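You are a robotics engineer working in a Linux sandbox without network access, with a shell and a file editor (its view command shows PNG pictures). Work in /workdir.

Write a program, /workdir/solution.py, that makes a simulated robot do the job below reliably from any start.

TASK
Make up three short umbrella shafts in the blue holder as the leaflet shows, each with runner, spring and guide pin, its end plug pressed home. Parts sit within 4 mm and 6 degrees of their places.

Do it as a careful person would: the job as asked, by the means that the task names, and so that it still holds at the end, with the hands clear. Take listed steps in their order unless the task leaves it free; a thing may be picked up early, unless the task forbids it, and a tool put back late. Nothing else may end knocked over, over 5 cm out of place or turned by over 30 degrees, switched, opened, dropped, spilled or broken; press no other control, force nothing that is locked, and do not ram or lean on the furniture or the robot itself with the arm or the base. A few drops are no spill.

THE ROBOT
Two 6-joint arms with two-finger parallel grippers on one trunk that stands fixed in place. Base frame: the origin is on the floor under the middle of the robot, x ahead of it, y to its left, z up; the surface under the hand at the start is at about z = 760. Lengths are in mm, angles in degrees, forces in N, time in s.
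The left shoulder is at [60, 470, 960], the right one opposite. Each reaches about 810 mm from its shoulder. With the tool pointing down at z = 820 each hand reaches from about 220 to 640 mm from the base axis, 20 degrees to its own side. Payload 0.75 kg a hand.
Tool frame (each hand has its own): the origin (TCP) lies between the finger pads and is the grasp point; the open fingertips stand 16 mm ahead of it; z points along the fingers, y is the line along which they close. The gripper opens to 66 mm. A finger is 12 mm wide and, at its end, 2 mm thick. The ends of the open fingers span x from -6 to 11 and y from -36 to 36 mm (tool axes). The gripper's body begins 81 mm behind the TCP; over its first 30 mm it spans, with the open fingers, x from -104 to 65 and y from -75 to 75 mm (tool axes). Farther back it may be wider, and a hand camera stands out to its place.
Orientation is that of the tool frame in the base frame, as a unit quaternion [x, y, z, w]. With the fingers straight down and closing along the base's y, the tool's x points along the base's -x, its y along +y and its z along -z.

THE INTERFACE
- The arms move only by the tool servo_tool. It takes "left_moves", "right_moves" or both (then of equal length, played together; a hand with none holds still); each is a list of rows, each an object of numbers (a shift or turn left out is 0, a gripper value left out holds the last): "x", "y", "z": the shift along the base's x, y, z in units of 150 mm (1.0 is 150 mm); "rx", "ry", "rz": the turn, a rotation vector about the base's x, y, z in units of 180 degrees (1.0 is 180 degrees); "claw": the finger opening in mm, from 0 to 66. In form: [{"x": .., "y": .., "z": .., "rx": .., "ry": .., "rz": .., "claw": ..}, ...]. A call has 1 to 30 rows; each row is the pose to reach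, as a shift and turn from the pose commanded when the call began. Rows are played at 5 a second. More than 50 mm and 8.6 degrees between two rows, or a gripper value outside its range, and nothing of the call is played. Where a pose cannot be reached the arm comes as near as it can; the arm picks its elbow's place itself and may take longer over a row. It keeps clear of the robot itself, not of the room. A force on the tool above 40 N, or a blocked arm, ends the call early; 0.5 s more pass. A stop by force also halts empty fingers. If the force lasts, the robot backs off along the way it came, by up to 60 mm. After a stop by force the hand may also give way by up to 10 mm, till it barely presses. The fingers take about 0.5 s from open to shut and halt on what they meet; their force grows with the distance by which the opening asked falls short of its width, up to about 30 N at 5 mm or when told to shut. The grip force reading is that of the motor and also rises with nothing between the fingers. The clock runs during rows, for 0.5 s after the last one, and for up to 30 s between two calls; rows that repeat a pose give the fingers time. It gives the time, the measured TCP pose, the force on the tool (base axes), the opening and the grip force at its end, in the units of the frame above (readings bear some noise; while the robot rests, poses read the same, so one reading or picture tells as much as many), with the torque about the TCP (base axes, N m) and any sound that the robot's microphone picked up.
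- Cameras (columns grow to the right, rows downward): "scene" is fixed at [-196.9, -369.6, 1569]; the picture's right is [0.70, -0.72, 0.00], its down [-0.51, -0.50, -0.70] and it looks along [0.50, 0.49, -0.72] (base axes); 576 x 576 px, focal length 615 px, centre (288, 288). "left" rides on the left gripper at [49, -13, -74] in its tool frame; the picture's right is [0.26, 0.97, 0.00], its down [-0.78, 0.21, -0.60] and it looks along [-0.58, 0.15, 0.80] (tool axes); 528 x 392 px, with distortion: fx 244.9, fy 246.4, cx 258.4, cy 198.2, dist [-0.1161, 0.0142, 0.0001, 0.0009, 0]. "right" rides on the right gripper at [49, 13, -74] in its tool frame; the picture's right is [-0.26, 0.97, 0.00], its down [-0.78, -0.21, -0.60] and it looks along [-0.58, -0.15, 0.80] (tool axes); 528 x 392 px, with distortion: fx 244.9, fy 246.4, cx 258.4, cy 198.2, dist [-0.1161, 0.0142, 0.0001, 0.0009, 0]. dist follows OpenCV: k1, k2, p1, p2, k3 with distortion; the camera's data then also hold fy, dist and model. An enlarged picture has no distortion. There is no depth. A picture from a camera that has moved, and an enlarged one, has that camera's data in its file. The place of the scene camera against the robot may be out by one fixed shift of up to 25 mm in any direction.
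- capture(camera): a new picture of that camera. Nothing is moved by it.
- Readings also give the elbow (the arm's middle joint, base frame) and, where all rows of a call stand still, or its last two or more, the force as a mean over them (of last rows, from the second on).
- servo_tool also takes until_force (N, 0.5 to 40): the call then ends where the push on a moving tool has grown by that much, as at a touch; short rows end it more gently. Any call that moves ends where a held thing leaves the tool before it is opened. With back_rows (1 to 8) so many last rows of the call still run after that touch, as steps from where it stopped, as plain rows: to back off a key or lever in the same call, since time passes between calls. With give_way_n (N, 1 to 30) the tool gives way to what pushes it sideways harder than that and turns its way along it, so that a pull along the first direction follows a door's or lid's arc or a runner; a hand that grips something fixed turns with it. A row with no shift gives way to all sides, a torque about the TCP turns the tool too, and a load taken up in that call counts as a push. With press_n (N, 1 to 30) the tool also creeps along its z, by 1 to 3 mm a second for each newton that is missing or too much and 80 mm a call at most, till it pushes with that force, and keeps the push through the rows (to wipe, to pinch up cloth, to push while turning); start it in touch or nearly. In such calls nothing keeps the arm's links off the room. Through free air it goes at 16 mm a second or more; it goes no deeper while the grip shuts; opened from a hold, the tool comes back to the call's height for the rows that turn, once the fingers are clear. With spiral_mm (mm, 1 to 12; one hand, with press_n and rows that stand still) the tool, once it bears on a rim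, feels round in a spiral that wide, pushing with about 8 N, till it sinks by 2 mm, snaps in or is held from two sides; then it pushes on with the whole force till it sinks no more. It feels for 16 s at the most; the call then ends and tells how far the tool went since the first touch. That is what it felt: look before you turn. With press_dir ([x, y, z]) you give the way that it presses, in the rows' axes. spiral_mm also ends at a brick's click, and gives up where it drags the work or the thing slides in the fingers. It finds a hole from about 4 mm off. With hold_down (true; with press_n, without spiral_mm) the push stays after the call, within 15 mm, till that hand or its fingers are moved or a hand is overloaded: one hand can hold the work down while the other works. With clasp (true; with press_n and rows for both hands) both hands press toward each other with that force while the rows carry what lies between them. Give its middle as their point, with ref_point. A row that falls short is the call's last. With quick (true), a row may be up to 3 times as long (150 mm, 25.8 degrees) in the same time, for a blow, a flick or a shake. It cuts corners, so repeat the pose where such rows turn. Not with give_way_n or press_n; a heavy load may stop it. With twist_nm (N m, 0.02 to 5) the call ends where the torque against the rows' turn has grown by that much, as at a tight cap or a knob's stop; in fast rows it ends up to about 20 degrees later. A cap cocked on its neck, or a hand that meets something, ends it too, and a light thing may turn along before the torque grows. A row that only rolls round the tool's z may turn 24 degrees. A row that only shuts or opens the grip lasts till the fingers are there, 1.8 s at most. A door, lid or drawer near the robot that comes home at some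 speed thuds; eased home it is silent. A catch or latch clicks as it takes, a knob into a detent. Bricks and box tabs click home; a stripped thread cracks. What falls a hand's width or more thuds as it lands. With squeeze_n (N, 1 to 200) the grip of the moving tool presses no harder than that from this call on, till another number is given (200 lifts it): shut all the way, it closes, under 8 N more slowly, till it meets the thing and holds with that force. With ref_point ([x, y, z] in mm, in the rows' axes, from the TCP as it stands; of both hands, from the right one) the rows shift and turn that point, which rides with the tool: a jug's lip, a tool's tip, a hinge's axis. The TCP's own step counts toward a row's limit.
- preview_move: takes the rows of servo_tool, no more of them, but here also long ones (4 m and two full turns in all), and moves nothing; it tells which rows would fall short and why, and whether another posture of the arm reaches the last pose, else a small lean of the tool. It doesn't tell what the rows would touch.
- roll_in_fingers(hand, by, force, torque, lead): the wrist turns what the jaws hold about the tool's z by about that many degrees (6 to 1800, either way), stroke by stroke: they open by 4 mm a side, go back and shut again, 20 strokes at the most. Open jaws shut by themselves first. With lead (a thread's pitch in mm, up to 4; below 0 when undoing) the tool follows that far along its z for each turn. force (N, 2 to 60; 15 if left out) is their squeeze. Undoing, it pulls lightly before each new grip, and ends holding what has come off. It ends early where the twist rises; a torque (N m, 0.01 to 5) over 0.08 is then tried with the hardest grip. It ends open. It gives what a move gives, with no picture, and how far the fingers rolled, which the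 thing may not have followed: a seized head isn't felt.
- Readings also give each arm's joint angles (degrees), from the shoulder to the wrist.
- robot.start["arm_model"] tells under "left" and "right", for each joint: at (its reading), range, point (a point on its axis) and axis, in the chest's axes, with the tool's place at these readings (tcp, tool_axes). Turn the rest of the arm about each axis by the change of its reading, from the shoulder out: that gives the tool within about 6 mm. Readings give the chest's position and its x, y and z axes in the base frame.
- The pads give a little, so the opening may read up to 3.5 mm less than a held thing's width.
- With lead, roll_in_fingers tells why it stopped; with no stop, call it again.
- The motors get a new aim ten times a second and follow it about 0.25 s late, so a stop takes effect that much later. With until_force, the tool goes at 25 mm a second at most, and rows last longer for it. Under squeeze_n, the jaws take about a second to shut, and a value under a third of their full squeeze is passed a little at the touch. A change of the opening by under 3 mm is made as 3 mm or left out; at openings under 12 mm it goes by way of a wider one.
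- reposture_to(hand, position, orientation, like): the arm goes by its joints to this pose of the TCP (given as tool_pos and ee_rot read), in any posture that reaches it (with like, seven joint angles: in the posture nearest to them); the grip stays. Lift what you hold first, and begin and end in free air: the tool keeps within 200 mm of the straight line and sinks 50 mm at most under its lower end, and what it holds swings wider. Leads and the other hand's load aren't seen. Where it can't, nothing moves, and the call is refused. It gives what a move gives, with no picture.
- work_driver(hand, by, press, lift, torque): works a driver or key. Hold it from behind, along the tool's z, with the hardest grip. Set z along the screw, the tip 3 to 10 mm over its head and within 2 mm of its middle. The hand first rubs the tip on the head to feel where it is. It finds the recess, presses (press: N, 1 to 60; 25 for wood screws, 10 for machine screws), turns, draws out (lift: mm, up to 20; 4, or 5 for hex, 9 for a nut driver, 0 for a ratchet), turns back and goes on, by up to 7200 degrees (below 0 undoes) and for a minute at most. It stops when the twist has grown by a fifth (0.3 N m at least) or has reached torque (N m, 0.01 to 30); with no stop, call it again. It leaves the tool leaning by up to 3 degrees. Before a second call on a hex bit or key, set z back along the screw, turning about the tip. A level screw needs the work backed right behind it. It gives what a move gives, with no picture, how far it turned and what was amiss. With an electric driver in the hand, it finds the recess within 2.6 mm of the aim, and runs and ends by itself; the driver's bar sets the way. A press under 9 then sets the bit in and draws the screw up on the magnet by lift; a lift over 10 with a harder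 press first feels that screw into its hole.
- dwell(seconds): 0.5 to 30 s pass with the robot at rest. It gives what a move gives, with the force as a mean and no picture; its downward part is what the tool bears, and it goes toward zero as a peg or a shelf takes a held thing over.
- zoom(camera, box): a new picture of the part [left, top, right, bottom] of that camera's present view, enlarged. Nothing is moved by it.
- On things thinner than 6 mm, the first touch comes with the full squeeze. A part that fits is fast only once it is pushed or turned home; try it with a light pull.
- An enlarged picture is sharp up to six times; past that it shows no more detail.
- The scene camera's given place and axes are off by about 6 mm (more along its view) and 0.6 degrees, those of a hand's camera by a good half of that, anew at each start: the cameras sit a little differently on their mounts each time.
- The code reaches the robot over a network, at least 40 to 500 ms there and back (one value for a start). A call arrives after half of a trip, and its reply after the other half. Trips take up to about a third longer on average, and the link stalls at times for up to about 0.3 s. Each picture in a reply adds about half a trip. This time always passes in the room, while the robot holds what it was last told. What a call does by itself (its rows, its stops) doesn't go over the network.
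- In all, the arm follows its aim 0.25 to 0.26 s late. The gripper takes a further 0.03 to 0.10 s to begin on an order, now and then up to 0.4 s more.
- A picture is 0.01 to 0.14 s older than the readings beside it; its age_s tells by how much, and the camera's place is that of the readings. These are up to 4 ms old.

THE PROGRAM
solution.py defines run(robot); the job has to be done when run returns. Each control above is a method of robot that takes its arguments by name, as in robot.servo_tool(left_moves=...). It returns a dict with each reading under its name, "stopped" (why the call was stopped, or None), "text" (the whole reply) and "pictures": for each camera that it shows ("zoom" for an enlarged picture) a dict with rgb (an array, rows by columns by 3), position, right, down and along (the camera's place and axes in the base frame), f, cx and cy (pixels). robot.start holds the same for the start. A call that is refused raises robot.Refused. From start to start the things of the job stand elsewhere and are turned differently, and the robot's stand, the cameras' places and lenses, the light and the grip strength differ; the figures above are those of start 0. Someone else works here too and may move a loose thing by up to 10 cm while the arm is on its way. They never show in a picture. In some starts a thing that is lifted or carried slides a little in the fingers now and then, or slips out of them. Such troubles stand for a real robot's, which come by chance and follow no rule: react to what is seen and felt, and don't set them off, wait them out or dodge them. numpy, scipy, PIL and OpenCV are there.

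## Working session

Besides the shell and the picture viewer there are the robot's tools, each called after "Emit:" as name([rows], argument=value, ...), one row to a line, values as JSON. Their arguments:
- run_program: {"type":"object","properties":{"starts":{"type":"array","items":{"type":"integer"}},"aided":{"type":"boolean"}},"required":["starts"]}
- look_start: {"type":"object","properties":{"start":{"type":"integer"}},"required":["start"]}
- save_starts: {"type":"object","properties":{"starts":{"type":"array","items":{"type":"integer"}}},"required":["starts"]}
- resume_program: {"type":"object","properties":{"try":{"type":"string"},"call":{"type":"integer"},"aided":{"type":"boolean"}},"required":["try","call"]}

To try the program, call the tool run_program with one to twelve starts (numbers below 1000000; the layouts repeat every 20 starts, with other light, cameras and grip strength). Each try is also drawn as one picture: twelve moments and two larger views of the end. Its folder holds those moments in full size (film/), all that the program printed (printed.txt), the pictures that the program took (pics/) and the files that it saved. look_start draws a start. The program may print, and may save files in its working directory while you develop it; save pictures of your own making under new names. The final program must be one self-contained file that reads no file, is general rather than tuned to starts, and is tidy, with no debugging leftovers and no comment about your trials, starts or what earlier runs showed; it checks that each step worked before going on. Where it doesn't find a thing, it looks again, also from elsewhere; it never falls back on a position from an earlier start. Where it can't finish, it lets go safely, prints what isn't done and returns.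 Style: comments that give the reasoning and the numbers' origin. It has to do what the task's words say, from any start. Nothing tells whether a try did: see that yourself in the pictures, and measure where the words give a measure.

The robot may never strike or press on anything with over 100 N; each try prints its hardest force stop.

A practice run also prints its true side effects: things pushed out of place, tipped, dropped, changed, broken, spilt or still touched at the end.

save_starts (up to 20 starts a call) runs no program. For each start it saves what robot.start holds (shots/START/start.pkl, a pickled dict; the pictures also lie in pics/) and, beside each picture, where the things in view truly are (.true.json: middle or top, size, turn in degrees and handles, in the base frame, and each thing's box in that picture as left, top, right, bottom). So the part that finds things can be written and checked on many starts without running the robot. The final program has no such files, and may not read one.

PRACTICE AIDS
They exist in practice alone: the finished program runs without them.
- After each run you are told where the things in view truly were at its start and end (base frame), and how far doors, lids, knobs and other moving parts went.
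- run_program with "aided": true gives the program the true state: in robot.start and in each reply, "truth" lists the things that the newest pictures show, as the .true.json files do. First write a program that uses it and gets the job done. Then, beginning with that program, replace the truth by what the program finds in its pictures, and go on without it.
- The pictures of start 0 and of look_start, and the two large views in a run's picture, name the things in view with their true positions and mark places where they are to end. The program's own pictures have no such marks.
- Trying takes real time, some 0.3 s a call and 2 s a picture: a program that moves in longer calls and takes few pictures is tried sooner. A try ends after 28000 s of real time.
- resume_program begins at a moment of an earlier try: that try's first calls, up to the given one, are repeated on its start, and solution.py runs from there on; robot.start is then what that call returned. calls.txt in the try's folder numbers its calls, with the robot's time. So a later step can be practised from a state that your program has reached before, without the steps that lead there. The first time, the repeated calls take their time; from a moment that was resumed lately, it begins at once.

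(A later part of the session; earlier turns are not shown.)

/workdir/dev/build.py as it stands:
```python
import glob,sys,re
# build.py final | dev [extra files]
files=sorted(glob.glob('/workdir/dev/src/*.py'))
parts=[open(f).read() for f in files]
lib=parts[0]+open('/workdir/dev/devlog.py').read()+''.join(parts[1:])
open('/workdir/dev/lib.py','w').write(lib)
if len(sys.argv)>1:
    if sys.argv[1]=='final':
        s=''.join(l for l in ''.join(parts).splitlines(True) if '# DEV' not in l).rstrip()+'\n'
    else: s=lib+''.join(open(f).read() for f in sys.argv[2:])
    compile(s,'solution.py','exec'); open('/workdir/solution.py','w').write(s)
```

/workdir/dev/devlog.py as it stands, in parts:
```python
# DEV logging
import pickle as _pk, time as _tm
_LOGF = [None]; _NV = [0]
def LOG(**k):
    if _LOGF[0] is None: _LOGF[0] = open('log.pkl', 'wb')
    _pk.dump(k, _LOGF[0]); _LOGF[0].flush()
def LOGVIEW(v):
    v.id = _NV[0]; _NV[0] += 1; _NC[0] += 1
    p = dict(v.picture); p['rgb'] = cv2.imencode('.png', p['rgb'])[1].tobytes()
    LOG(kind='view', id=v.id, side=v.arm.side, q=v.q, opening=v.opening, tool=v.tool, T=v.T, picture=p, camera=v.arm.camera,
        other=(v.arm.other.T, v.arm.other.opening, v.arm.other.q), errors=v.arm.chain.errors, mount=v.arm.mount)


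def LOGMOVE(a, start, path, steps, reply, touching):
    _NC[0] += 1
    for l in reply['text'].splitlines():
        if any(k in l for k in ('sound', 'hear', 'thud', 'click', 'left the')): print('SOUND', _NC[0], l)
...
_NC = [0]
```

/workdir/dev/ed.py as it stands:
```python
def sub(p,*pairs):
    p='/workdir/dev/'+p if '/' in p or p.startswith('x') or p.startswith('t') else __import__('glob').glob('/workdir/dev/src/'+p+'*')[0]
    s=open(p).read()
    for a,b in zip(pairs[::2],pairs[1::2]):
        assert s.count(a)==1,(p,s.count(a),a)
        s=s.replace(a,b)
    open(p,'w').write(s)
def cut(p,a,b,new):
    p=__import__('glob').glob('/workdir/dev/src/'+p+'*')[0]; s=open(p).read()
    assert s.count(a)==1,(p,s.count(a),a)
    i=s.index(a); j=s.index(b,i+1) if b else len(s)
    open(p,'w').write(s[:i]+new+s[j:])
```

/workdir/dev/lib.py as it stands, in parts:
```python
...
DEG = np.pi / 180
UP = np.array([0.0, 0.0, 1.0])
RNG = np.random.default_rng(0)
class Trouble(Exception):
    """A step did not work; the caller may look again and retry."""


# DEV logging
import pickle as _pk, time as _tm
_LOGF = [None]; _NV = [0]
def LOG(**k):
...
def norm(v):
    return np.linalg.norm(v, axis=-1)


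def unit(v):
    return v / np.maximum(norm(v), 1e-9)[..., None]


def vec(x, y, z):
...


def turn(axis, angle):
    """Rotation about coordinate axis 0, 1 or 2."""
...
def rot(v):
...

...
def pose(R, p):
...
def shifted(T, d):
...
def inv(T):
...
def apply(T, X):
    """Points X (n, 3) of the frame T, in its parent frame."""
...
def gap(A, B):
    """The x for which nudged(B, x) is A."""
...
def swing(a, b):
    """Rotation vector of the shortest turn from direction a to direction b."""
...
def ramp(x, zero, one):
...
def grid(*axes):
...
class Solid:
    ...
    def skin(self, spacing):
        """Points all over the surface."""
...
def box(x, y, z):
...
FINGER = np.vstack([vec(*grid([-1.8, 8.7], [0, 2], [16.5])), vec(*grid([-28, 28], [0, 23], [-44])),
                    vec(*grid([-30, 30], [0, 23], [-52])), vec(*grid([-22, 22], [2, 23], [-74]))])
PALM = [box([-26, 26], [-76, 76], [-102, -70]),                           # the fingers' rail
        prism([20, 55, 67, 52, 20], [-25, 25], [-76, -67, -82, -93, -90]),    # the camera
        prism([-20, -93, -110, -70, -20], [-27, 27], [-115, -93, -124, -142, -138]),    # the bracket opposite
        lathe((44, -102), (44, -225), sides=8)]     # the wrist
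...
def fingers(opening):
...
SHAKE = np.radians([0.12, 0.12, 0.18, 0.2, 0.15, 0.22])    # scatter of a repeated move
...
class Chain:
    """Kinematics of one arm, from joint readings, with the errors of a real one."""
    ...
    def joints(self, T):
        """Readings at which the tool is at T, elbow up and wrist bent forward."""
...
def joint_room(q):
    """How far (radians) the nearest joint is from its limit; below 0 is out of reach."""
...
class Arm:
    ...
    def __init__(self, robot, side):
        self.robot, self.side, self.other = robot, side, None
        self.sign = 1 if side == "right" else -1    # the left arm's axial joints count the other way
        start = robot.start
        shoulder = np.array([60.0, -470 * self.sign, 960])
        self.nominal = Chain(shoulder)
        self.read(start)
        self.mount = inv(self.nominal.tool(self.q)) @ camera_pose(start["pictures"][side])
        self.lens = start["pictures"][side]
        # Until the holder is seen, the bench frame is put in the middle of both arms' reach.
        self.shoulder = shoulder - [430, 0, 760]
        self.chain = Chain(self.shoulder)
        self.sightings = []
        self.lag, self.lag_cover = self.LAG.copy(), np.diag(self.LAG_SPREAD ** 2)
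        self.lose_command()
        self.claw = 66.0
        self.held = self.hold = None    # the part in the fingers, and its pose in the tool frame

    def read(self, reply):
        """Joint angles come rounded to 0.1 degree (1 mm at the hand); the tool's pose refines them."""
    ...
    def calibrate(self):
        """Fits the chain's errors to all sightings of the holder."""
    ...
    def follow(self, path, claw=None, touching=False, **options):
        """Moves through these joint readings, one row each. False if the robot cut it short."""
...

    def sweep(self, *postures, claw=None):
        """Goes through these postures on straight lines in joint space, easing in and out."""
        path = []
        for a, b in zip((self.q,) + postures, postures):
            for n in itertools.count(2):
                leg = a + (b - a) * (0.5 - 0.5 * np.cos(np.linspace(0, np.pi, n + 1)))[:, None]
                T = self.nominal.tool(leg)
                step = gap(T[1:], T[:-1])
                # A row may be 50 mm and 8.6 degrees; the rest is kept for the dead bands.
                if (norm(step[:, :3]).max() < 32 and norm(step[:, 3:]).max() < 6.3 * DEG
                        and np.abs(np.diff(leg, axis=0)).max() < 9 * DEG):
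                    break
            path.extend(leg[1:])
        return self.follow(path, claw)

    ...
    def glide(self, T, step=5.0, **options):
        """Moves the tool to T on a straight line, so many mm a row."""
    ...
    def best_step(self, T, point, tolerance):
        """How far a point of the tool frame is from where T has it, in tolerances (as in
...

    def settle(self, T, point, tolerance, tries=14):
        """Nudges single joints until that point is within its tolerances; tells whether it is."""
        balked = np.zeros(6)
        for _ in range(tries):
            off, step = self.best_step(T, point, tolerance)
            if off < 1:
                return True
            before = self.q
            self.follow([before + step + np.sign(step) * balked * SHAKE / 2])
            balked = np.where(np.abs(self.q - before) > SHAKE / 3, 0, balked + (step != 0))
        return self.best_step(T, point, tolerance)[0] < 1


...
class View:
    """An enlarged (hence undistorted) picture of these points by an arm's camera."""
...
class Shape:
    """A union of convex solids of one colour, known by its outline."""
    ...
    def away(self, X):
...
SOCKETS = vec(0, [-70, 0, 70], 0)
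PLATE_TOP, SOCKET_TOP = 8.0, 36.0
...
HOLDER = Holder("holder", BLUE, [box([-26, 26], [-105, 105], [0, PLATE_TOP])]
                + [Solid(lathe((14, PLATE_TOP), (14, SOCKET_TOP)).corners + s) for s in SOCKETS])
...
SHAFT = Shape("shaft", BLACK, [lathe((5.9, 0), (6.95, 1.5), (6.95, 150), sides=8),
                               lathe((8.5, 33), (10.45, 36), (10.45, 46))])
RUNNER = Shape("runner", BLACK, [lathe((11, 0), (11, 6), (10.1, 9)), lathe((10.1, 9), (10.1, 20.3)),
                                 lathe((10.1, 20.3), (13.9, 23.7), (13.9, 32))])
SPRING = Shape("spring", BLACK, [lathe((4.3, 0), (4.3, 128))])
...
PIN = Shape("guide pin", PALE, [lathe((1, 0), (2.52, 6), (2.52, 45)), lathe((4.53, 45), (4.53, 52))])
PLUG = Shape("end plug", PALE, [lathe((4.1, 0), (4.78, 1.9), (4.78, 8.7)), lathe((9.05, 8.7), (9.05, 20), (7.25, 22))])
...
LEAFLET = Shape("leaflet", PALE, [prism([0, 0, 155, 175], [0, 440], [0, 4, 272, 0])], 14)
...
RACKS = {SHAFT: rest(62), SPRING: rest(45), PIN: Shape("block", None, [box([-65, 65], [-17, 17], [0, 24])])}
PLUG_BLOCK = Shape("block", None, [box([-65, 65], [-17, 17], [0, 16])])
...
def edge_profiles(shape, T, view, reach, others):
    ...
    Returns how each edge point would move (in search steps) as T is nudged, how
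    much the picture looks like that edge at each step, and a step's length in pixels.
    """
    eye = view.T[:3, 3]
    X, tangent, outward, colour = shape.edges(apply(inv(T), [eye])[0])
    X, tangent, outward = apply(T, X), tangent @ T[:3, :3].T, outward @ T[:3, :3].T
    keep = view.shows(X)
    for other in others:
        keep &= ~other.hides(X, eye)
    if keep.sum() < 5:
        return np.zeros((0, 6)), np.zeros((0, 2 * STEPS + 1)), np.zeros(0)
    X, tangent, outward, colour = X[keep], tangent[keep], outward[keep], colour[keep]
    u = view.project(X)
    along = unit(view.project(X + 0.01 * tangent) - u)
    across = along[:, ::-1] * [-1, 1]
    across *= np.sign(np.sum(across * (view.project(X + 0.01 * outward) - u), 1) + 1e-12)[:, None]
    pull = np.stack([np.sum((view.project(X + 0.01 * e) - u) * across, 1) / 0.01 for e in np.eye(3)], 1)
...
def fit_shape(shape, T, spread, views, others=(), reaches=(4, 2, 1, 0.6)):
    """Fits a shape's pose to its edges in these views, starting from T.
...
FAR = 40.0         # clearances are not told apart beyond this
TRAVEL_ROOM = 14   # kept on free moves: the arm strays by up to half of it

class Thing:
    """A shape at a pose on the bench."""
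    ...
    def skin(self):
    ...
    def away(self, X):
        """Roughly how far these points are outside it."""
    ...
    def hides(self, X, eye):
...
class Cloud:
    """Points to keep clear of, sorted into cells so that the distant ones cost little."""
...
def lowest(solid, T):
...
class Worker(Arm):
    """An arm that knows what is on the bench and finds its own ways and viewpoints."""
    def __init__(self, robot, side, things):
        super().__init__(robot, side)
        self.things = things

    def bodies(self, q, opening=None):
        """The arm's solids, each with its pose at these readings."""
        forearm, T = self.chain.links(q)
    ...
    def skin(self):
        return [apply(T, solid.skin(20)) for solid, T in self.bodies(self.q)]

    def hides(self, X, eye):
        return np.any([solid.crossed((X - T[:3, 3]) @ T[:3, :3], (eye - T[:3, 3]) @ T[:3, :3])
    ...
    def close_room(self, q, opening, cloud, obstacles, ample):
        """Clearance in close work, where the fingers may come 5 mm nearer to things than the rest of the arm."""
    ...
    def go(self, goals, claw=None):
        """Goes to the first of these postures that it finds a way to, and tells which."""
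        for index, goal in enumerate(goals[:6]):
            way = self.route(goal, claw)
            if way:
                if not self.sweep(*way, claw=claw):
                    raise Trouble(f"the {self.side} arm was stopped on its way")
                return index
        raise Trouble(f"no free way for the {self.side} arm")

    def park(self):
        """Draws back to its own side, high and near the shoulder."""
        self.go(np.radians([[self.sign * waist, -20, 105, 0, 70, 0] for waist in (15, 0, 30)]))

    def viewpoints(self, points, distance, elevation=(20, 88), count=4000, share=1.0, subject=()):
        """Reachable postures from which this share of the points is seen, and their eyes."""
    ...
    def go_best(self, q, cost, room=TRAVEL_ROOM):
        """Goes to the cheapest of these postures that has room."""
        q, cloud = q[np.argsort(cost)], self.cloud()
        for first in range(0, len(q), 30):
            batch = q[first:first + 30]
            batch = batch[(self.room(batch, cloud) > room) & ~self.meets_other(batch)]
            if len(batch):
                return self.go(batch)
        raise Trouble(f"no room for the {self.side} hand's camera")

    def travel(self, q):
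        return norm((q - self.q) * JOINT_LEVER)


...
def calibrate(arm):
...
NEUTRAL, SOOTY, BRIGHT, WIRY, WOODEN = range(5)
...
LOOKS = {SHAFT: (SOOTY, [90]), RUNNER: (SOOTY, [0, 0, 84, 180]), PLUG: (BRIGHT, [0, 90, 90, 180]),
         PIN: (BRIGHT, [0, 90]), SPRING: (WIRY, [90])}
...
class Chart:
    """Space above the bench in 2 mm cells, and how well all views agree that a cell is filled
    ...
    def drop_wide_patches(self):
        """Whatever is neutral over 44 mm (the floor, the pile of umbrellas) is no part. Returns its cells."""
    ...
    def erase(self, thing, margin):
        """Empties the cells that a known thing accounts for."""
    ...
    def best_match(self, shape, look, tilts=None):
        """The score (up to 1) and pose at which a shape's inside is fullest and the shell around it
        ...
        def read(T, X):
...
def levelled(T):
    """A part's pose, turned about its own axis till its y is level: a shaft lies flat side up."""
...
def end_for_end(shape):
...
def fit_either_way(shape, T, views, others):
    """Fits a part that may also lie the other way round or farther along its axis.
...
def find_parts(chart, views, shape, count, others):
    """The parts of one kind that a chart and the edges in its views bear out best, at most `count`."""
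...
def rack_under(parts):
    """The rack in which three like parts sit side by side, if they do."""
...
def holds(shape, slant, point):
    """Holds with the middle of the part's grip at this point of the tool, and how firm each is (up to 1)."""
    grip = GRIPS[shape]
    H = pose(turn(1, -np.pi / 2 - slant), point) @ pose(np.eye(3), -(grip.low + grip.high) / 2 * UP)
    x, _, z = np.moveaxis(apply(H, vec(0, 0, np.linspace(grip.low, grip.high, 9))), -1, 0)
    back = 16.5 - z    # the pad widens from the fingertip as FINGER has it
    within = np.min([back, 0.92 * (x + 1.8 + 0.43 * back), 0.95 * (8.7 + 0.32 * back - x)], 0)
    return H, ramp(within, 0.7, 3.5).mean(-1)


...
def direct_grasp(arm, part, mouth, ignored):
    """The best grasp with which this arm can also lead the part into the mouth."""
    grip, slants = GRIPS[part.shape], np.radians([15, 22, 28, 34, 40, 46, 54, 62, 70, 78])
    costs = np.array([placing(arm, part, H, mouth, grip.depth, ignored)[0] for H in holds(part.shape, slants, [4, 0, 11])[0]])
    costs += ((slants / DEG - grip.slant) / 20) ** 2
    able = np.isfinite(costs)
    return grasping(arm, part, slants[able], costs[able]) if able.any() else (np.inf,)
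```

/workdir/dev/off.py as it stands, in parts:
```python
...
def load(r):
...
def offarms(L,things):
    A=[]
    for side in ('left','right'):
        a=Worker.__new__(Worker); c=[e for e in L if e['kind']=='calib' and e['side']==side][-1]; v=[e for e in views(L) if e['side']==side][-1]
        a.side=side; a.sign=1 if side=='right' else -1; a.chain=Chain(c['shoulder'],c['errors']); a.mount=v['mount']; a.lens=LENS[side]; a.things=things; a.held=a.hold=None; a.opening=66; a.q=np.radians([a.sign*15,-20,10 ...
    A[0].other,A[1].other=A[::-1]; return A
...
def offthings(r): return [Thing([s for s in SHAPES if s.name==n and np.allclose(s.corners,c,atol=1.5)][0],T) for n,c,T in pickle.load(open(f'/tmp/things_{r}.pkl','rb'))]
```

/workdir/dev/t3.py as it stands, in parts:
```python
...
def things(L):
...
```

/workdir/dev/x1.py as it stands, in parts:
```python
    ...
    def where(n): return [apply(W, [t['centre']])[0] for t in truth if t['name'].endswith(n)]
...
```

```bash
cd /workdir/dev; cat > src/55_grasp.py <<'EOF'
# ------------------------------------------------------------------ grasps
# A hold is a part's pose in the tool frame. Its slant is the angle by which the
# hand dips while the part is upright, and leans while the part lies flat.
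Grip = collections.namedtuple("Grip", "low high width slant depth rests")
# Where along a part the pads go (long parts are taken near their centre of mass), its width there,
# the best slant, how far it is led onto or into its place, and the tilts in which it may be set down.
GRIPS = {SHAFT: Grip(56, 72, 12.9, 38, 28, [92]), RUNNER: Grip(23.7, 32, 27.8, 50, 104, [0, 84]),
         SPRING: Grip(52, 68, 8.6, 38, 48, [90]), PIN: Grip(45, 52, 9.1, 50, 38, [87]),
         PLUG: Grip(8.7, 20, 18.1, 45, 8.7, [90])}
PAD = np.array([4.0, 0, 11])    # the middle of the pads' ends, in the tool frame
LIFT = 34.0      # straight up, which draws a pin 14 mm clear of its block
APPROACH = 18.0  # so far above its place, a part is handed over from free to close moves
Plan = collections.namedtuple("Plan", "cost arm part T opening", defaults=[None] * 4)


def best_of(plans):
    return min(plans, key=lambda plan: plan.cost, default=Plan(np.inf))


def holds(shape, slant, point=PAD):
    """Holds with the middle of the part's grip at this point of the tool, and how firm each is (up to 1)."""
    grip = GRIPS[shape]
    H = pose(turn(1, -np.pi / 2 - slant), point) @ pose(np.eye(3), -(grip.low + grip.high) / 2 * UP)
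    x, _, z = np.moveaxis(apply(H, vec(0, 0, np.linspace(grip.low, grip.high, 9))), -1, 0)
    back = 16.5 - z    # the pad widens from the fingertip as FINGER has it
    within = np.min([back, 0.92 * (x + 1.8 + 0.43 * back), 0.95 * (8.7 + 0.32 * back - x)], 0)
    return H, ramp(within, 0.7, 3.5).mean(-1)


def cheapest(legs, cost, opening, obstacles, least, ample):
    """The cost and index of the best candidate. Each leg is an arm with the candidates' tool poses and
    the heights it passes above them. Tight joints and less than ample room add to the given costs."""
    postures = []
    for arm, T, heights in legs:
        q = arm.chain.joints(shifted(T[:, None], vec(0, 0, heights)))
        slack = joint_room(q).min(1)
        # A nearly straight wrist shakes more.
        cost = cost + ramp(slack, 8 * DEG, 0) + 0.5 * ramp(q[..., 4].min(1), 55 * DEG, 20 * DEG)
        cost[(slack < 1.5 * DEG) | (np.abs(np.diff(q, axis=1)).max((1, 2)) > 1)] = np.inf
        cost[np.min([lowest(solid, T) for solid in PALM + fingers(round(opening))], 0) + min(heights) < least] = np.inf
        postures += [(arm, each) for each in q.swapaxes(0, 1)]
    total, cloud = np.full(len(cost), np.inf), Cloud([thing.skin() for thing in obstacles])
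    for batch in np.array_split(np.argsort(cost), len(cost) // 60 + 1):
        batch = batch[cost[batch] < total.min()]
        room = np.full(len(batch), FAR)
        for arm, q in postures:
            if len(batch):
                room = np.minimum(room, arm.close_room(q[batch], opening, cloud, obstacles, ample))
                batch, room = batch[room > least], room[room > least]
        total[batch] = cost[batch] + 2 * ramp(room, ample, least) ** 2
    return total.min(), total.argmin()


def placing(arm, part, hold, mouth, obstacles):
    """The best tool pose that has the part upright, its lower end at the mouth, with room to lead it down."""
    grip = GRIPS[part.shape]
    T = pose(turn(2, np.arange(-180, 180, 4) * DEG), mouth) @ inv(hold)
    apart = [t for t in obstacles if t.shape is HOLDER or (t is not part and norm((t.middle - mouth)[:2]) > 8)]
    cost, best = cheapest([(arm, T, np.linspace(-grip.depth, APPROACH, 5))], 0, grip.width + 14, apart, 3, 16)
    return Plan(cost, arm, part, T[best], grip.width + 14)


def laying(arm, part, hold, taker, obstacles):
    """The best tool pose at which to set the part down on the bench for the taker to get a good hold of it."""
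    n, shape, grip = 1500, part.shape, GRIPS[part.shape]
    obstacles = [thing for thing in obstacles if thing is not part]
    tilt = RNG.choice(grip.rests, n) * DEG
    P = pose(turn(2, RNG.uniform(-np.pi, np.pi, n)) @ turn(1, -tilt), RNG.uniform([-150, -150, 0], [-70, 150, 0], (n, 3)))
    P = P @ pose(np.eye(3), -shape.length / 2 * UP)
    P[:, 2, 3] -= np.min([lowest(solid, P) for solid in shape.solids], 0)
    axis = apply(P, vec(0, 0, np.linspace(0, shape.length, 9)))
    free = np.min([thing.away(axis).min(1) for thing in obstacles] + [axis[..., 0].min(1) - BENCH_EDGE], 0) - grip.width / 2
    cost = np.where(free > 6, 2 * ramp(free, 35, 6) + 0.5 * (tilt > 0), np.inf)    # what lies may roll
    T = P @ inv(unspun(hold))
    then = P @ pose(turn(2, RNG.uniform(-np.pi, np.pi, n) * (tilt == 0)), np.zeros(3)) @ inv(holds(shape, 38 * DEG)[0])
    cost, best = cheapest([(arm, T, [1, LIFT]), (taker, then, [5, LIFT])], cost, grip.width + 10, obstacles, 0, 4)
    return Plan(cost, arm, part, T[best], grip.width + 10)


def unspun(hold):
    """A hold, turned about the part's own axis till it is as holds() has it."""
    z = hold[:3, 2]
    x = unit(np.cross([0, 1, 0], z))
    x *= -np.sign(x[2])
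    return pose(np.c_[x, np.cross(z, x), z], hold[:3, 3])


def grasping(arm, part, slants, then, obstacles):
    """The best grasp with one of these slants (degrees); then(hold) is the cost of what follows."""
    n, grip, slants = 12000, GRIPS[part.shape], np.radians(slants)
    later = np.array([then(hold) for hold in holds(part.shape, slants)[0]])
    if np.isinf(later).all():
        return Plan(np.inf)
    pick = RNG.choice(np.flatnonzero(np.isfinite(later)), n)
    H, firm = holds(part.shape, slants[pick], vec(RNG.uniform(-2, 9, n), 0, RNG.uniform(7, 16, n)))
    if abs(part.T[2, 2]) > 0.7:
        about, awry = RNG.uniform(-np.pi, np.pi, n), 0
    else:    # the pads close nearly level, and on a shaft's flats
        awry = RNG.normal(0, 0.2, n) * RNG.integers(2, size=n) * (0.3 if part.shape is SHAFT else 1)
        about = np.pi * RNG.integers(2, size=n) + awry
    ends = np.array([np.eye(4), end_for_end(SPRING)])[RNG.integers(2 if part.shape is SPRING else 1, size=n)]
    T = part.T @ ends @ pose(turn(2, about), np.zeros(3)) @ inv(H)
    cost = np.where(firm > 0.35, later[pick] + 3 * (1 - firm) + 2 * np.abs(awry), np.inf)
    obstacles, plans = [thing for thing in obstacles if thing is not part], []
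    for spare, dear in ((10, 0), (6, 0.6)):
        total, best = cheapest([(arm, T, [0, LIFT / 3, LIFT])], cost + dear, grip.width + spare, obstacles, 0.6, 4)
        plans.append(Plan(total, arm, part, T[best], grip.width + spare))
    return best_of(plans)


def slant_of(hold):
    return np.degrees(np.arctan2(-hold[2, 2], -hold[0, 2]))


def fitting_cost(arm, part, mouth, obstacles, hold):
    return placing(arm, part, hold, mouth, obstacles).cost + ((slant_of(hold) - GRIPS[part.shape].slant) / 20) ** 2


def direct_grasp(arm, part, mouth, obstacles):
    """The best grasp with which this arm can also lead the part into the mouth."""
    return grasping(arm, part, [15, 22, 28, 34, 40, 46, 54, 62, 70, 78],
                    functools.partial(fitting_cost, arm, part, mouth, obstacles), obstacles)


EOF
cat > src/60_handle.py <<'EOF'
# ---------------------------------------------------------------- handling

def surroundings(thing, margin, low=0.0, high=None):
    """The corners of a box round a stretch of a part's axis."""
    high = thing.shape.length if high is None else high
    reach = thing.shape.corners[-1, 0] + margin
    return apply(thing.T, vec(*grid([-reach, reach], [-reach, reach], [low - margin, high + margin])))


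def plainly_seen(shape, share):
    return share > (0.2 if shape is SPRING else 0.3)


def locate(arm, part):
    """Measures a loose part from two sides at close range; False if it is not there."""
    views, others = [], arm.obstacles([part])
    for _ in range(2):
        arm.face(apply(part.T, vec(0, 0, np.linspace(0, part.shape.length, 8))), (150, 230), (42, 85), views, [part])
        views.append(View(arm, surroundings(part, 14)))
    share, T = fit_either_way(part.shape, part.T, views, others)
    LOG(kind='fit', what='locate', name=part.shape.name, views=[v.id for v in views], before=part.T, T=T, share=share)  # DEV
    part.T = T
    return plainly_seen(part.shape, share)


def pick(plan):
    """Takes a part up as planned."""
    _, arm, part, T, opening = plan
    arm.go([arm.chain.joints(shifted(T, LIFT * UP))], claw=opening)
    # A last look takes out the arm's error in this posture, and shows whether the part has been moved meanwhile.
    view = View(arm, surroundings(part, 8))
    seen, _, share = fit_shape(part.shape, part.T, [1, 1, 0.5, 0.002, 0.002, 0.002], [view], arm.obstacles([part]), (3, 1.5, 0.8))
    LOG(kind='fit', what='last', name=part.shape.name, views=[view.id], before=part.T, T=seen, share=share)  # DEV
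    if not plainly_seen(part.shape, share):
        raise Trouble(f"the {part.shape.name} is no longer where it was")
    T, part.T = seen @ inv(part.T) @ T, seen
    arm.glide(shifted(T, 8 * UP))
    arm.glide(T, step=3, touching=True)
    arm.settle(T, PAD, np.r_[1.3, 1.3, 1.3, [3 * DEG] * 3], tries=5, touching=True)
    arm.grip(0)
    hold = inv(arm.T) @ part.T
    LOG(kind='grasp', name=part.shape.name, off=gap(arm.T, T), opening=arm.opening, hold=hold)  # DEV
    if hold[0, 2] > 0 and part.shape is SPRING:
        hold = hold @ end_for_end(SPRING)
    # The pads draw the part into the plane between them.
    hold = pose(rot(swing(hold[:3, 2], hold[:3, 2] * [1, 0, 1])) @ hold[:3, :3], hold[:3, 3] * [1, 0, 1])
    arm.held, arm.hold = part, hold
    if not gripping(arm):
        let_go(arm, opening, UP * LIFT)
        raise Trouble(f"the fingers did not close on the {part.shape.name}")
    carry(arm, shifted(arm.T, LIFT * UP))


def gripping(arm):
    """The pads give by up to 3.5 mm."""
    return -4.5 < arm.opening - GRIPS[arm.held.shape].width < 2


def carry(arm, T, **options):
    if not (arm.glide(T, **options) and gripping(arm)):
        raise Trouble(f"the {arm.held.shape.name} did not come along")


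def let_go(arm, opening, away):
    arm.held.T = levelled(arm.T @ arm.hold)
    arm.held = None
    arm.grip(opening)
    arm.glide(shifted(arm.T, away), touching=True)


def set_down(arm, taker, obstacles):
    plan = laying(arm, arm.held, arm.hold, taker, obstacles)
    if np.isinf(plan.cost):
        raise Trouble(f"no place to set the {arm.held.shape.name} down")
    arm.go([arm.chain.joints(shifted(plan.T, LIFT * UP))])
    carry(arm, shifted(plan.T, 7 * UP))
    carry(arm, shifted(plan.T, -1.5 * UP), step=2, touching=True)    # a little too far, so that it touches
    let_go(arm, plan.opening, UP * LIFT)


class Fitting:
    """Leads a held part into a socket, or into or over a standing shaft.

    There is about 1 mm of play, no more than a single move scatters. So both hands' cameras
    measure part and mouth together, the hand hovers until its readings have them in line,
    and it then tries a short, light poke, again and again if need be.
    """
    HOVER, POKE = 3.0, 5.0

    def __init__(self, arm, socket, shaft):
        self.arm, self.part, self.shape = arm, arm.held, arm.held.shape
        self.target = shaft or Thing(HOLDER, np.eye(4))
        self.seat = pose(np.eye(3), SHAFT.length * UP if shaft else socket + SOCKET_TOP * UP)

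    @property
    def mouth(self):
        return self.target.T @ self.seat

    def offset(self):
        """Where the part's axis passes the mouth, and how far its lower end is above it."""
        T = inv(self.mouth) @ self.arm.T @ self.arm.hold
        return T[:2, 3] - T[:2, 2] * min(T[2, 3], 0), T[2, 3]

    def lined_up(self, height):
        """The nearest tool pose that has the part on the mouth's axis, so far above it."""
        T, axis = self.arm.T @ self.arm.hold, self.mouth[:3, 2]
        return pose(rot(swing(T[:3, 2], axis)) @ T[:3, :3], self.mouth[:3, 3] + height * axis) @ inv(self.arm.hold)

    def approach(self):
        arm = self.arm
        self.plan = placing(arm, self.part, arm.hold, self.mouth[:3, 3], arm.things)
        if np.isinf(self.plan.cost):
            raise Trouble(f"the {self.shape.name} cannot be fitted as it is held")
        arm.go([arm.chain.joints(shifted(self.plan.T, APPROACH * UP))])

    def post_observer(self):
        """The other hand looks on from the side, clear of where this one will go."""
        arm = self.arm
        arm.intended = list(arm.chain.joints(shifted(self.plan.T, vec(0, 0, [0, -GRIPS[self.shape].depth]))))
        points = self.mouth[:3, 3] + vec(0, 0, [1, 6, 12, 20])
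        arm.other.face(points, (120, 220), (12, 42), [arm.T @ arm.camera], [self.target] + arm.things[:1], level=True)
        arm.intended = []

    def measure(self, doubt):
        """Fits the mouth and the part to a picture by each hand; their poses may be off by so many mm."""
        arm, part, target = self.arm, self.part, self.target
        part.T = arm.T @ arm.hold
        around = np.vstack([surroundings(part, 3 + 2 * doubt, 0, min(self.shape.length, 50)),
                            apply(self.mouth, vec(*grid([-18, 18], [-18, 18], [-20, 0])))])
        views = [View(hand, around) for hand in (arm, arm.other)]
        others = [arm] + [t for t in arm.obstacles([target]) if t.shape in (SHAFT, RUNNER)]
        reaches = [reach for reach in (7, 4) if reach < 2.5 * doubt] + [2, 1, 0.6]
        lean = [1e-3] * 3 if target.shape is HOLDER else [0.004 * doubt] * 2 + [0.2]
        before = target.T  # DEV
        target.T, info, share = fit_shape(target.shape, target.T, [1, 1, 1] + lean, views, others + [part], reaches[-4:])
        LOG(kind='fit', what='target', name=target.shape.name, views=[v.id for v in views], before=before, T=target.T, share=share, info=info)  # DEV
        lean = doubt / (GRIPS[self.shape].high + 10)
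        T, info, part_share = fit_shape(self.shape, part.T, [doubt] * 3 + [lean, lean, 0.01], views, others + [target], reaches)
        LOG(kind='fit', what='held', name=self.shape.name, views=[v.id for v in views], before=part.T, T=T, share=part_share, info=info)  # DEV
        moved = gap(T, part.T)  # DEV
        part.T, arm.hold = T, inv(arm.T) @ T
        SAY('   v%d share %.2f %.2f moved' % (views[0].id, share, part_share), moved[:3], moved[3:5] / DEG, 'mouth', (self.mouth - before @ self.seat)[:3, 3], 'off', *self.offset())  # DEV

    def enter(self):
        arm = self.arm
        self.measure(4)
        carry(arm, self.lined_up(2 * self.HOVER))
        self.measure(1.5)
        for _ in range(12):
            tip, tolerance = arm.hold[:3, 3], np.r_[0.45, 0.45, 1.8, 1.5 * DEG, 1.5 * DEG, 8 * DEG]
            ok = arm.settle(self.lined_up(self.HOVER), tip, tolerance)
            SAY('   settled', ok, *self.offset())  # DEV
            arm.follow([arm.q + arm.best_step(self.lined_up(-self.POKE), tip, tolerance * [1, 1, 0.5, 1, 1, 1])[1]], touching=True)
            SAY('   poked', *self.offset())  # DEV
            if not gripping(arm):
                raise Trouble(f"the {self.shape.name} slipped")
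            self.measure(1)
            aside, height = self.offset()
            if height < -2 and norm(aside) < 2.5:
                return
            carry(arm, shifted(arm.T, UP * (self.HOVER + 1 - height)), touching=True)
        raise Trouble(f"the {self.shape.name} does not go in")

    def lead(self):
        arm, depth = self.arm, GRIPS[self.shape].depth
        for _ in range(9):
            height = self.offset()[1]
            if height < 2 - depth:
                return
            carry(arm, self.lined_up(max(height - 22, -depth)), step=3, touching=True)
            SAY('   led', *self.offset(), arm.force)  # DEV
        raise Trouble(f"the {self.shape.name} sticks")

    def leave(self):
        back = -unit(self.arm.T[:3, 2] * [1, 1, 0])
        let_go(self.arm, self.plan.opening, 26 * back + 10 * UP)


EOF
cat > src/70_job.py <<'EOF'
# --------------------------------------------------------------------- the job
# Middles of the patches of bench, 170 x 240 mm each, in which parts are looked for.
TILES = [(-105, 230), (-110, 20), (30, 20), (-10, -190), (-105, -220)]
AWKWARD = 2.6    # a part whose best grasp costs more than this is laid out afresh first


class Job:
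    def __init__(self, robot):
        self.things = [Thing(HOLDER, np.eye(4))]
        self.arms = left, right = [Worker(robot, side, self.things) for side in ("left", "right")]
        left.other, right.other = right, left
        self.fitted = [{} for _ in SOCKETS]    # for each socket, its parts by their shape

    def keep_out(self, *solids):
        self.things.append(Thing(Shape("keep-out", None, solids, 15), np.eye(4)))
        return self.things[-1]

    def loose(self, shape):
        return [t for t in self.things if t.shape is shape and all(t is not parts.get(shape) for parts in self.fitted)]

    def start(self):
        """Calibrates both arms and charts the bench. Until then they keep out of where anything may be."""
        left, right = self.arms
        leaflet = Thing(LEAFLET, pose(np.eye(3), [-45, 115, 0]))
        self.things.append(leaflet)
        unknown = self.keep_out(box([-180, 40], [-400, 330], [0, 35]), box([-20, 50], [-290, -140], [0, 56]))
        self.keep_out(box([60, 400], [-600, -10], [0, 48]))    # the pile of umbrellas behind the holder
        trunk = self.keep_out(box([-530, -320], [-200, 200], [0, 300]))
        for arm in self.arms:
            arm.sweep(arm.parked[0])
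        calibrate(right)
        right.park()
        trunk.T = shifted(trunk.T, right.chain.errors[:3])
        left.shoulder = left.shoulder + right.chain.errors[:3]
        left.chain = Chain(left.shoulder)
        calibrate(left)
        LOGFRAME(left, right)  # DEV

        views = [view for tile in TILES for view in self.photograph(tile)]
        chart = Chart(views, [])
        score, T = chart.best_match(LEAFLET, NEUTRAL)
        if score > 0.3:
            leaflet.T = fit_shape(LEAFLET, T, [4, 8, 0.1, 1e-3, 1e-3, 0.03], views, reaches=(10, 6, 3, 1.5))[0]
        chart.drop_wide_patches()
        seen = self.things[:2]
        for thing in seen:
            chart.erase(thing, 1)
        for shape in LOOKS:
            parts = find_parts(chart, views, shape, 3, seen)
            parts += [rack_under(parts)] if shape in RACKS and len(parts) == 3 else []
            for part in parts:
                chart.erase(part, 5 if part.shape is shape else 3)
            seen += parts
        score, T = chart.best_match(PLUG_BLOCK, WOODEN)
        self.things += seen[2:] + [Thing(PLUG_BLOCK, T)] * int(score > 0.35)
        self.things.remove(unknown)

    def photograph(self, tile):
        """Three views of a patch of the bench, from different sides."""
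        arm = self.arms[0 if tile[1] > 0 > tile[0] else 1]
        points = vec(*grid(tile[0] + np.linspace(-85, 85, 3), tile[1] + np.linspace(-120, 120, 4), [20]))
        middle, views = points.mean(0), []
        arm.other.park()
        for _ in range(3):
            q, eye = arm.viewpoints(points, (250, 380), (46, 88), count=8000, share=0.9, subject=self.things)
            sight = unit(eye - middle)
            cost = arm.travel(q) / 1000 + norm(eye - middle) / 300 + np.arccos(sight[:, 2]) * (1 if views else 3)
            cost -= 3 * np.min([norm(sight - unit(view.T[:3, 3] - middle)) for view in views], 0, initial=0.55)
            arm.go_best(q, cost, 25)
            views.append(View(arm, points))
            LOG(kind='tag', view=views[-1].id, tag='survey')  # DEV
        return views

    def mouth(self, shape, k):
        return SOCKETS[k] + UP * (SOCKET_TOP if shape is SHAFT else PLATE_TOP + SHAFT.length)

    def with_shafts(self):
        """The things on the bench, and the shafts as they will stand."""
        return self.things + [Thing(SHAFT, pose(np.eye(3), s + PLATE_TOP * UP)) for s in SOCKETS]

    def inspect(self, arm, part):
        arm.other.park()
        if not locate(arm, part):
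            self.things.remove(part)
            raise Trouble(f"a {part.shape.name} is not where it was last seen")

    def lay_out(self, part, k):
        """Moves a part to where, and turns it so that, the arm that best reaches socket k gets a good hold of it."""
        later, good = self.with_shafts(), holds(part.shape, 38 * DEG)[0]
        taker = best_of(placing(arm, part, good, self.mouth(part.shape, k), later) for arm in self.arms).arm

        def plan(arm):
            return grasping(arm, part, [-55, -40, -20, 0, 20, 40, 55, 70, 85],
                            lambda hold: laying(arm, part, hold, taker, later).cost, self.things)

        rough = best_of(map(plan, self.arms))
        self.inspect(rough.arm or taker, part)
        grasp = plan(rough.arm or taker)
        SAY('lay out', part.shape.name, part.middle, part.T[:3, 2], grasp.cost, taker.side)  # DEV
        if np.isinf(grasp.cost):
            raise Trouble(f"a {part.shape.name} is out of reach")
        pick(grasp)
        set_down(grasp.arm, taker, later)
        self.inspect(grasp.arm, part)
        SAY('  laid', part.middle, part.T[:3, 2])  # DEV

    def prepare(self):
        """Lays out runners and plugs that lie awkwardly, while no shaft stands in the way."""
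        for part in self.loose(RUNNER) + self.loose(PLUG):
            later = [t for t in self.with_shafts() if part.shape is RUNNER or t.shape is not RUNNER]
            if all(direct_grasp(arm, part, self.mouth(part.shape, 1), later).cost > AWKWARD for arm in self.arms):
                self.lay_out(part, 1)

    def fit(self, shape, k):
        mouth = self.mouth(shape, k)
        rough = best_of(direct_grasp(arm, part, mouth, self.things) for part in self.loose(shape) for arm in self.arms)
        if np.isinf(rough.cost):
            raise Trouble(f"no {shape.name} in reach")
        _, arm, part, *_ = rough
        self.inspect(arm, part)
        grasp = direct_grasp(arm, part, mouth, self.things)
        SAY('fit', shape.name, k, arm.side, part.middle, grasp.cost)  # DEV
        if np.isinf(grasp.cost):
            raise Trouble(f"no {shape.name} in reach")
        pick(grasp)
        fitting = Fitting(arm, SOCKETS[k], self.fitted[k].get(SHAFT))
        fitting.approach()
        fitting.post_observer()
        fitting.enter()
        fitting.lead()
        fitting.leave()
        for hand in self.arms: LOG(kind='tag', tag='after', view=View(hand, apply(fitting.mouth, vec(*grid([-25, 25], [-25, 25], [-110 if shape is RUNNER else -25, 30])))).id)  # DEV
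        self.fitted[k][shape] = part
        if shape is SHAFT:
            part.T = pose(np.eye(3), SOCKETS[k] + PLATE_TOP * UP)
        if shape in (SPRING, PIN):
            self.things.remove(part)


EOF
cat > x5.py <<'EOF'
def run(robot):
    LOG(kind='start', start={k: v for k, v in robot.start.items() if k != 'pictures'})
    job = Job(robot); job.start(); SAY('started')
    try:
        job.prepare()
        for shape in GRIPS:
            for k in range(3):
                SAVE(job); job.fit(shape, k)
    except Exception as e:
        import traceback; SAY(traceback.format_exc()); print('END', _NC[0], repr(e))
EOF
cat >> devlog.py <<'EOF'
_T0 = _tm.time()
def SAY(*a):
    f = lambda x: np.array2string(np.asarray(x, float), precision=1, suppress_small=True, floatmode='fixed', separator=',').replace(' ', '') if isinstance(x, (np.ndarray, float, np.floating)) else str(x)
    with open('say.txt', 'a') as o: o.write('%d %ds ' % (_NC[0], _tm.time() - _T0) + ' '.join(map(f, a)) + '\n')
def LOGFRAME(L, R):
    a, b = L.chain.base[:3, 3], R.chain.base[:3, 3]
    Rz = turn(2, np.arctan2(-(a - b)[0], (a - b)[1])); LOG(kind='frame', W=pose(Rz, ((a + b) / 2) * [1, 1, 0] - Rz @ [60, 0, 760]))
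def SAVE(job):
    parts = list(job.things) + [p for f in job.fitted for p in f.values() if p not in job.things]
    LOG(kind='state', call=_NC[0], nv=_NV[0], n=len(job.things), things=[(t.shape.name, [s.corners for s in t.shape.solids], t.T) for t in parts],
        fitted=[[parts.index(p) for p in f.values()] for f in job.fitted],
        arms=[dict({k: v for k, v in a.__dict__.items() if k in ('mount', 'shoulder', 'lag', 'lag_cover', 'aim', 'claw', 'hold', 'q', 'opening')}, errors=a.chain.errors,
                   lens={k: v for k, v in a.lens.items() if k != 'rgb'}, held=parts.index(a.held) if a.held else None) for a in job.arms])


EOF
python3 - <<'EOF'
from ed import *
sub('20','def settle(self, T, point, tolerance, tries=14):','def settle(self, T, point, tolerance, tries=14, **options):',
 'self.follow([before + step + np.sign(step) * balked * SHAKE / 2])','self.follow([before + step + np.sign(step) * balked * SHAKE / 2], **options)',
 '    def sweep(self','''    def grip(self, opening):
        """Moves only the fingers, which does not shake the arm. They may start 0.5 s late."""
        self.claw = float(opening)
        reply = self.robot.servo_tool(**{self.side + "_moves": [{"claw": self.claw}] * 4})
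        self.read(reply)
        LOGMOVE(self, self.q, [self.q], None, reply, True)  # DEV

    def sweep(self''')
sub('35','        keep &= ~other.hides(X, eye)','        if other is not view.arm:\n            keep &= ~other.hides(X, eye)')
sub('40','''        self.things = things
''','''        self.things = things
        self.parked = np.radians([[self.sign * waist, -20, 105, 0, 70, 0] for waist in (15, 0, 30)])
        self.intended = []    # postures that the other arm must leave free
''','for solid, T in self.bodies(self.q)]\n\n','for q in [self.q] + self.intended for solid, T in self.bodies(q)]\n\n',
'''        self.go(np.radians([[self.sign * waist, -20, 105, 0, 70, 0] for waist in (15, 0, 30)]))''','''        if self.travel(self.parked).min() > 20:
            self.go(self.parked)''',
'TRAVEL_ROOM = 14 ','BENCH_EDGE = -185  # its front edge\nTRAVEL_ROOM = 14 ',
'    def travel(self, q):','''    def face(self, points, distance, elevation, earlier, subject, level=False):
        """Brings the camera before these points, if it can at right angles to the earlier cameras."""
        middle, flat = points.mean(0), [1, 1, 0 if level else 1]
        for share in (1.0, 0.7, 0.4):
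            q, eye = self.viewpoints(points, distance, elevation, 8000, share, subject)
            cost = self.travel(q) / 1500 + norm(eye - middle) / 200
            for camera in earlier:
                cost += 4 * (unit((eye - middle) * flat) @ unit((camera[:3, 3] - middle) * flat)) ** 2
            try:
                return self.go_best(q, cost)
            except NoWay:
                distance = (distance[0], distance[1] + 50)
        raise NoWay(f"no room for the {self.side} hand's camera")

    def travel(self, q):''',
'raise Trouble(f"no free way','raise NoWay(f"no free way','''                return self.go(batch)
        raise Trouble(''','''                return self.go(batch)
        raise NoWay(''')
sub('00','''may look again and retry."""
''','''may look again and retry."""


class NoWay(Trouble):
    """No move was found, and none was made."""
''')
sub('60','(42, 85), views, [part])','(42, 85), [v.T for v in views], [part])')
EOF
cat > t8.py <<'EOF'
from off import *
for r in sys.argv[1:]:
    th=offthings(r); th.append(Thing(Shape('pile',None,[box([60,400],[-600,-10],[0,48])],15),np.eye(4))); A=offarms(load(r),th); t=time.time()
    job=Job.__new__(Job); job.things=th; job.arms=A; job.fitted=[{},{},{}]
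    for part in job.loose(RUNNER)+job.loose(PLUG):
        later = [t for t in job.with_shafts() if part.shape is RUNNER or t.shape is not RUNNER]
        c=[direct_grasp(arm, part, job.mouth(part.shape, 1), later).cost for arm in A]
        if min(c)>AWKWARD:
            t=time.time()
            later, good = job.with_shafts(), holds(part.shape, 38 * DEG)[0]
            taker = best_of(placing(arm, part, good, job.mouth(part.shape, 1), later) for arm in A).arm
            P=[grasping(arm, part, [-55, -40, -20, 0, 20, 40, 55, 70, 85],lambda hold: laying(arm, part, hold, taker, later).cost, th) for arm in A]
            b=best_of(P); print(r,part.shape.name,part.middle.round(),part.T[:3,2],np.array(c),np.array([p.cost for p in P]),end=' ')
            if np.isfinite(b.cost):
                hold=inv(b.T)@part.T; l=laying(b.arm,part,hold,taker,later); part.T=levelled(l.T@hold); print('slant %.0f'%slant_of(hold),'->%.1f'%l.cost,part.middle.round(),part.T[:3,2],np.array([direct_grasp(arm, part, job.mouth(part.shape, 1), later).cost for arm in A]),end=' ')
            print('%.0fs'%(time.time()-t),flush=True)
EOF
(timeout 500 python3 t8.py 14_20 14_21 14_22 7_3 14_24 14_25 > /tmp/o1 2>&1 &
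sleep 2; timeout 500 python3 t8.py 14_26 14_27 14_28 14_30 14_31 7_12 > /tmp/o2 2>&1; wait); cat /tmp/o1 /tmp/o2
```

```text
14_20 end plug [-148.   90.    9.] [ 0.91 -0.42 -0.01] [3.16  inf] [inf inf] 1s
14_20 end plug [-105.  -26.    9.] [0.04 1.   0.01] [5.74  inf] [inf inf] 1s
14_21 runner [58. 26. 15.] [-0.01 -0.01  1.  ] [inf inf] [0.08 0.79] slant 70 ->0.1 [-105. -114.   16.] [0. 0. 1.] [0.1  0.04] 2s
14_21 end plug [-61.  44.  10.] [0.   1.   0.04] [4.09  inf] [inf inf] 1s
14_21 end plug [-71.   4.  10.] [ 0.28  0.96 -0.04] [5.87  inf] [inf inf] 1s
14_21 end plug [-46. -70.  12.] [ 0.02  0.01 -1.  ] [inf inf] [inf inf] 1s
14_22 end plug [ -95. -107.   10.] [ 0.77 -0.64  0.  ] [ inf 2.62] [inf inf] 1s
7_3 end plug [-143.    3.   26.] [-0.01 -0.03 -1.  ] [inf inf] [inf inf] 1s
7_3 end plug [-78. -97.  10.] [ 0.59  0.81 -0.02] [inf inf] [inf inf] 1s
14_24 end plug [-66. 137.  10.] [ 0.66  0.75 -0.02] [6.23  inf] [inf inf] 1s
14_25 end plug [-148.   64.   24.] [-0.02  0.01 -1.  ] [inf inf] [inf inf] 1s
14_26 runner [58. 41. 16.] [-0.   -0.01  1.  ] [inf inf] [0.02 0.55] slant 70 ->0.1 [-124. -106.   16.] [0. 0. 1.] [0.1  0.04] 2s
14_26 end plug [-80. -45.  13.] [ 0.15  0.03 -0.99] [inf inf] [inf inf] 1s
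14_27 runner [66. 84. 16.] [-0.01  0.01  1.  ] [inf inf] [0.76 4.86] slant 55 ->0.7 [-77.  89.  16.] [0. 0. 1.] [0.12 0.24] 2s
14_27 end plug [-57.  41.   9.] [ 0.45 -0.89  0.04] [inf inf] [inf inf] 1s
14_27 end plug [ -84. -116.   10.] [ 0.83 -0.55  0.01] [ inf 4.08] [inf inf] 1s
14_30 runner [73. 66. 15.] [0.   0.02 1.  ] [3.89  inf] [1.12  inf] slant 55 ->1.9 [-99.  84.  16.] [0. 0. 1.] [0.17 2.81] 2s
14_30 end plug [-12. -48.  23.] [0.7  0.32 0.64] [inf inf] [inf inf] 1s
14_31 runner [39. 91. 16.] [ 0.02 -0.01  1.  ] [inf inf] [0.1 inf] slant 70 ->0.2 [-129.  134.   16.] [0. 0. 1.] [0.21  inf] 2s
14_31 runner [  -3. -114.   17.] [-0.19  0.11 -0.98] [inf inf] [inf inf] 1s
14_31 end plug [-125.  -73.   10.] [1.  0.1 0. ] [inf inf] [inf inf] 1s
14_31 end plug [-124.   77.    9.] [ 0.99 -0.12  0.03] [inf inf] [inf inf] 1s
7_12 end plug [-94.   8.   9.] [ 0.96 -0.28  0.06] [inf inf] [inf inf] 1s
7_12 end plug [  2. 130.   9.] [0.99 0.05 0.1 ] [inf inf] [inf inf] 1s
```

```bash
cd /workdir/dev; python3 - <<'EOF'
from ed import *
sub('55','turn(1, -tilt)','turn(1, tilt)','x *= -np.sign(x[2])','x *= np.sign(x[2])')
EOF
(timeout 500 python3 t8.py 14_20 14_21 14_22 7_3 14_24 14_25 > /tmp/o1 2>&1 &
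sleep 2; timeout 500 python3 t8.py 14_26 14_27 14_28 14_30 14_31 7_12 > /tmp/o2 2>&1; wait); cat /tmp/o1 /tmp/o2 | grep -v 'runner.*slant'
```

```text
14_20 end plug [-148.   90.    9.] [ 0.91 -0.42 -0.01] [3.16  inf] [2.25 4.47] slant -0 ->1.1 [-114.  108.    9.] [-1.    0.03  0.  ] [0.67  inf] 2s
14_20 end plug [-105.  -26.    9.] [0.04 1.   0.01] [5.44  inf] [5.82 4.67] slant -0 ->0.7 [ -85. -115.    9.] [-0.96  0.29  0.  ] [0.68 0.54] 3s
14_21 end plug [-61.  44.  10.] [0.   1.   0.04] [3.74  inf] [1.53 2.08] slant -0 ->1.5 [-81.  52.   9.] [-0.98 -0.18  0.  ] [0.8  0.87] 3s
14_21 end plug [-71.   4.  10.] [ 0.28  0.96 -0.04] [7.35  inf] [1.68 4.41] slant -0 ->1.3 [-143.  110.    9.] [-0.18 -0.98  0.  ] [0.74 1.72] 3s
14_21 end plug [-46. -70.  12.] [ 0.02  0.01 -1.  ] [inf inf] [inf inf] 2s
7_3 end plug [-143.    3.   26.] [-0.01 -0.03 -1.  ] [inf inf] [4.25 3.34] slant -40 ->2.4 [-137. -114.    9.] [-0.4   0.92  0.  ] [1.91 0.75] 3s
7_3 end plug [-78. -97.  10.] [ 0.59  0.81 -0.02] [inf inf] [ inf 1.55] slant 20 ->1.0 [-82.  59.   9.] [-0.93  0.36  0.  ] [0.86 0.61] 3s
14_24 end plug [-66. 137.  10.] [ 0.66  0.75 -0.02] [inf inf] [1.79  inf] slant -40 ->inf [-78.  55.   9.] [ 0.99 -0.13  0.  ] [inf inf] 3s
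14_25 end plug [-148.   64.   24.] [-0.02  0.01 -1.  ] [inf inf] [5.21 6.8 ] slant -40 ->inf [-135.  102.    9.] [ 0.77 -0.64  0.  ] [inf inf] 5s
14_26 end plug [-80. -45.  13.] [ 0.15  0.03 -0.99] [inf inf] [6.19  inf] slant -40 ->3.3 [-139.  116.    9.] [-0.62 -0.79  0.  ] [1.55 1.79] 3s
14_27 end plug [-57.  41.   9.] [ 0.45 -0.89  0.04] [inf inf] [1.84 2.76] slant 20 ->1.0 [-75.  46.   9.] [-0.96 -0.27  0.  ] [0.79 0.86] 3s
14_27 end plug [ -84. -116.   10.] [ 0.83 -0.55  0.01] [ inf 3.87] [2.35 2.33] slant -0 ->1.7 [-78. -98.   9.] [-1.    0.07  0.  ] [1.07 1.18] 3s
14_30 end plug [-12. -48.  23.] [0.7  0.32 0.64] [inf inf] [inf inf] 4s
14_31 runner [  -3. -114.   17.] [-0.19  0.11 -0.98] [inf inf] [inf inf] 2s
14_31 end plug [-125.  -73.   10.] [1.  0.1 0. ] [inf inf] [1.4  1.23] slant -0 ->0.6 [-81. -76.   9.] [-1.   -0.07  0.  ] [0.52 0.87] 3s
14_31 end plug [-124.   77.    9.] [ 0.99 -0.12  0.03] [inf inf] [1.13  inf] slant -55 ->1.7 [-150.   53.    9.] [0.71 0.71 0.  ] [0.79  inf] 3s
7_12 end plug [-94.   8.   9.] [ 0.96 -0.28  0.06] [inf inf] [2.8  1.89] slant -0 ->1.2 [-75.  34.   9.] [-0.94  0.35  0.  ] [1.33 1.07] 4s
7_12 end plug [  2. 130.   9.] [0.99 0.05 0.1 ] [inf inf] [5.2  6.37] slant -20 ->1.5 [-123.  117.    9.] [0.34 0.94 0.  ] [1.36  inf] 4s
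```

```bash
cd /workdir/dev; cat > x5.py <<'EOF'
def run(robot):
    import traceback
    LOG(kind='start', start={k: v for k, v in robot.start.items() if k != 'pictures'})
    job = Job(robot); job.start(); SAY('started')
    try:
        job.prepare()
    except Trouble as e:
        SAY(repr(e))
    try:
        for shape in GRIPS:
            for k in range(3):
                SAVE(job); job.fit(shape, k)
    except Exception as e:
        SAY(traceback.format_exc()); print('END', _NC[0], repr(e))
EOF
python3 build.py dev x5.py
```

```text
(no output)
```

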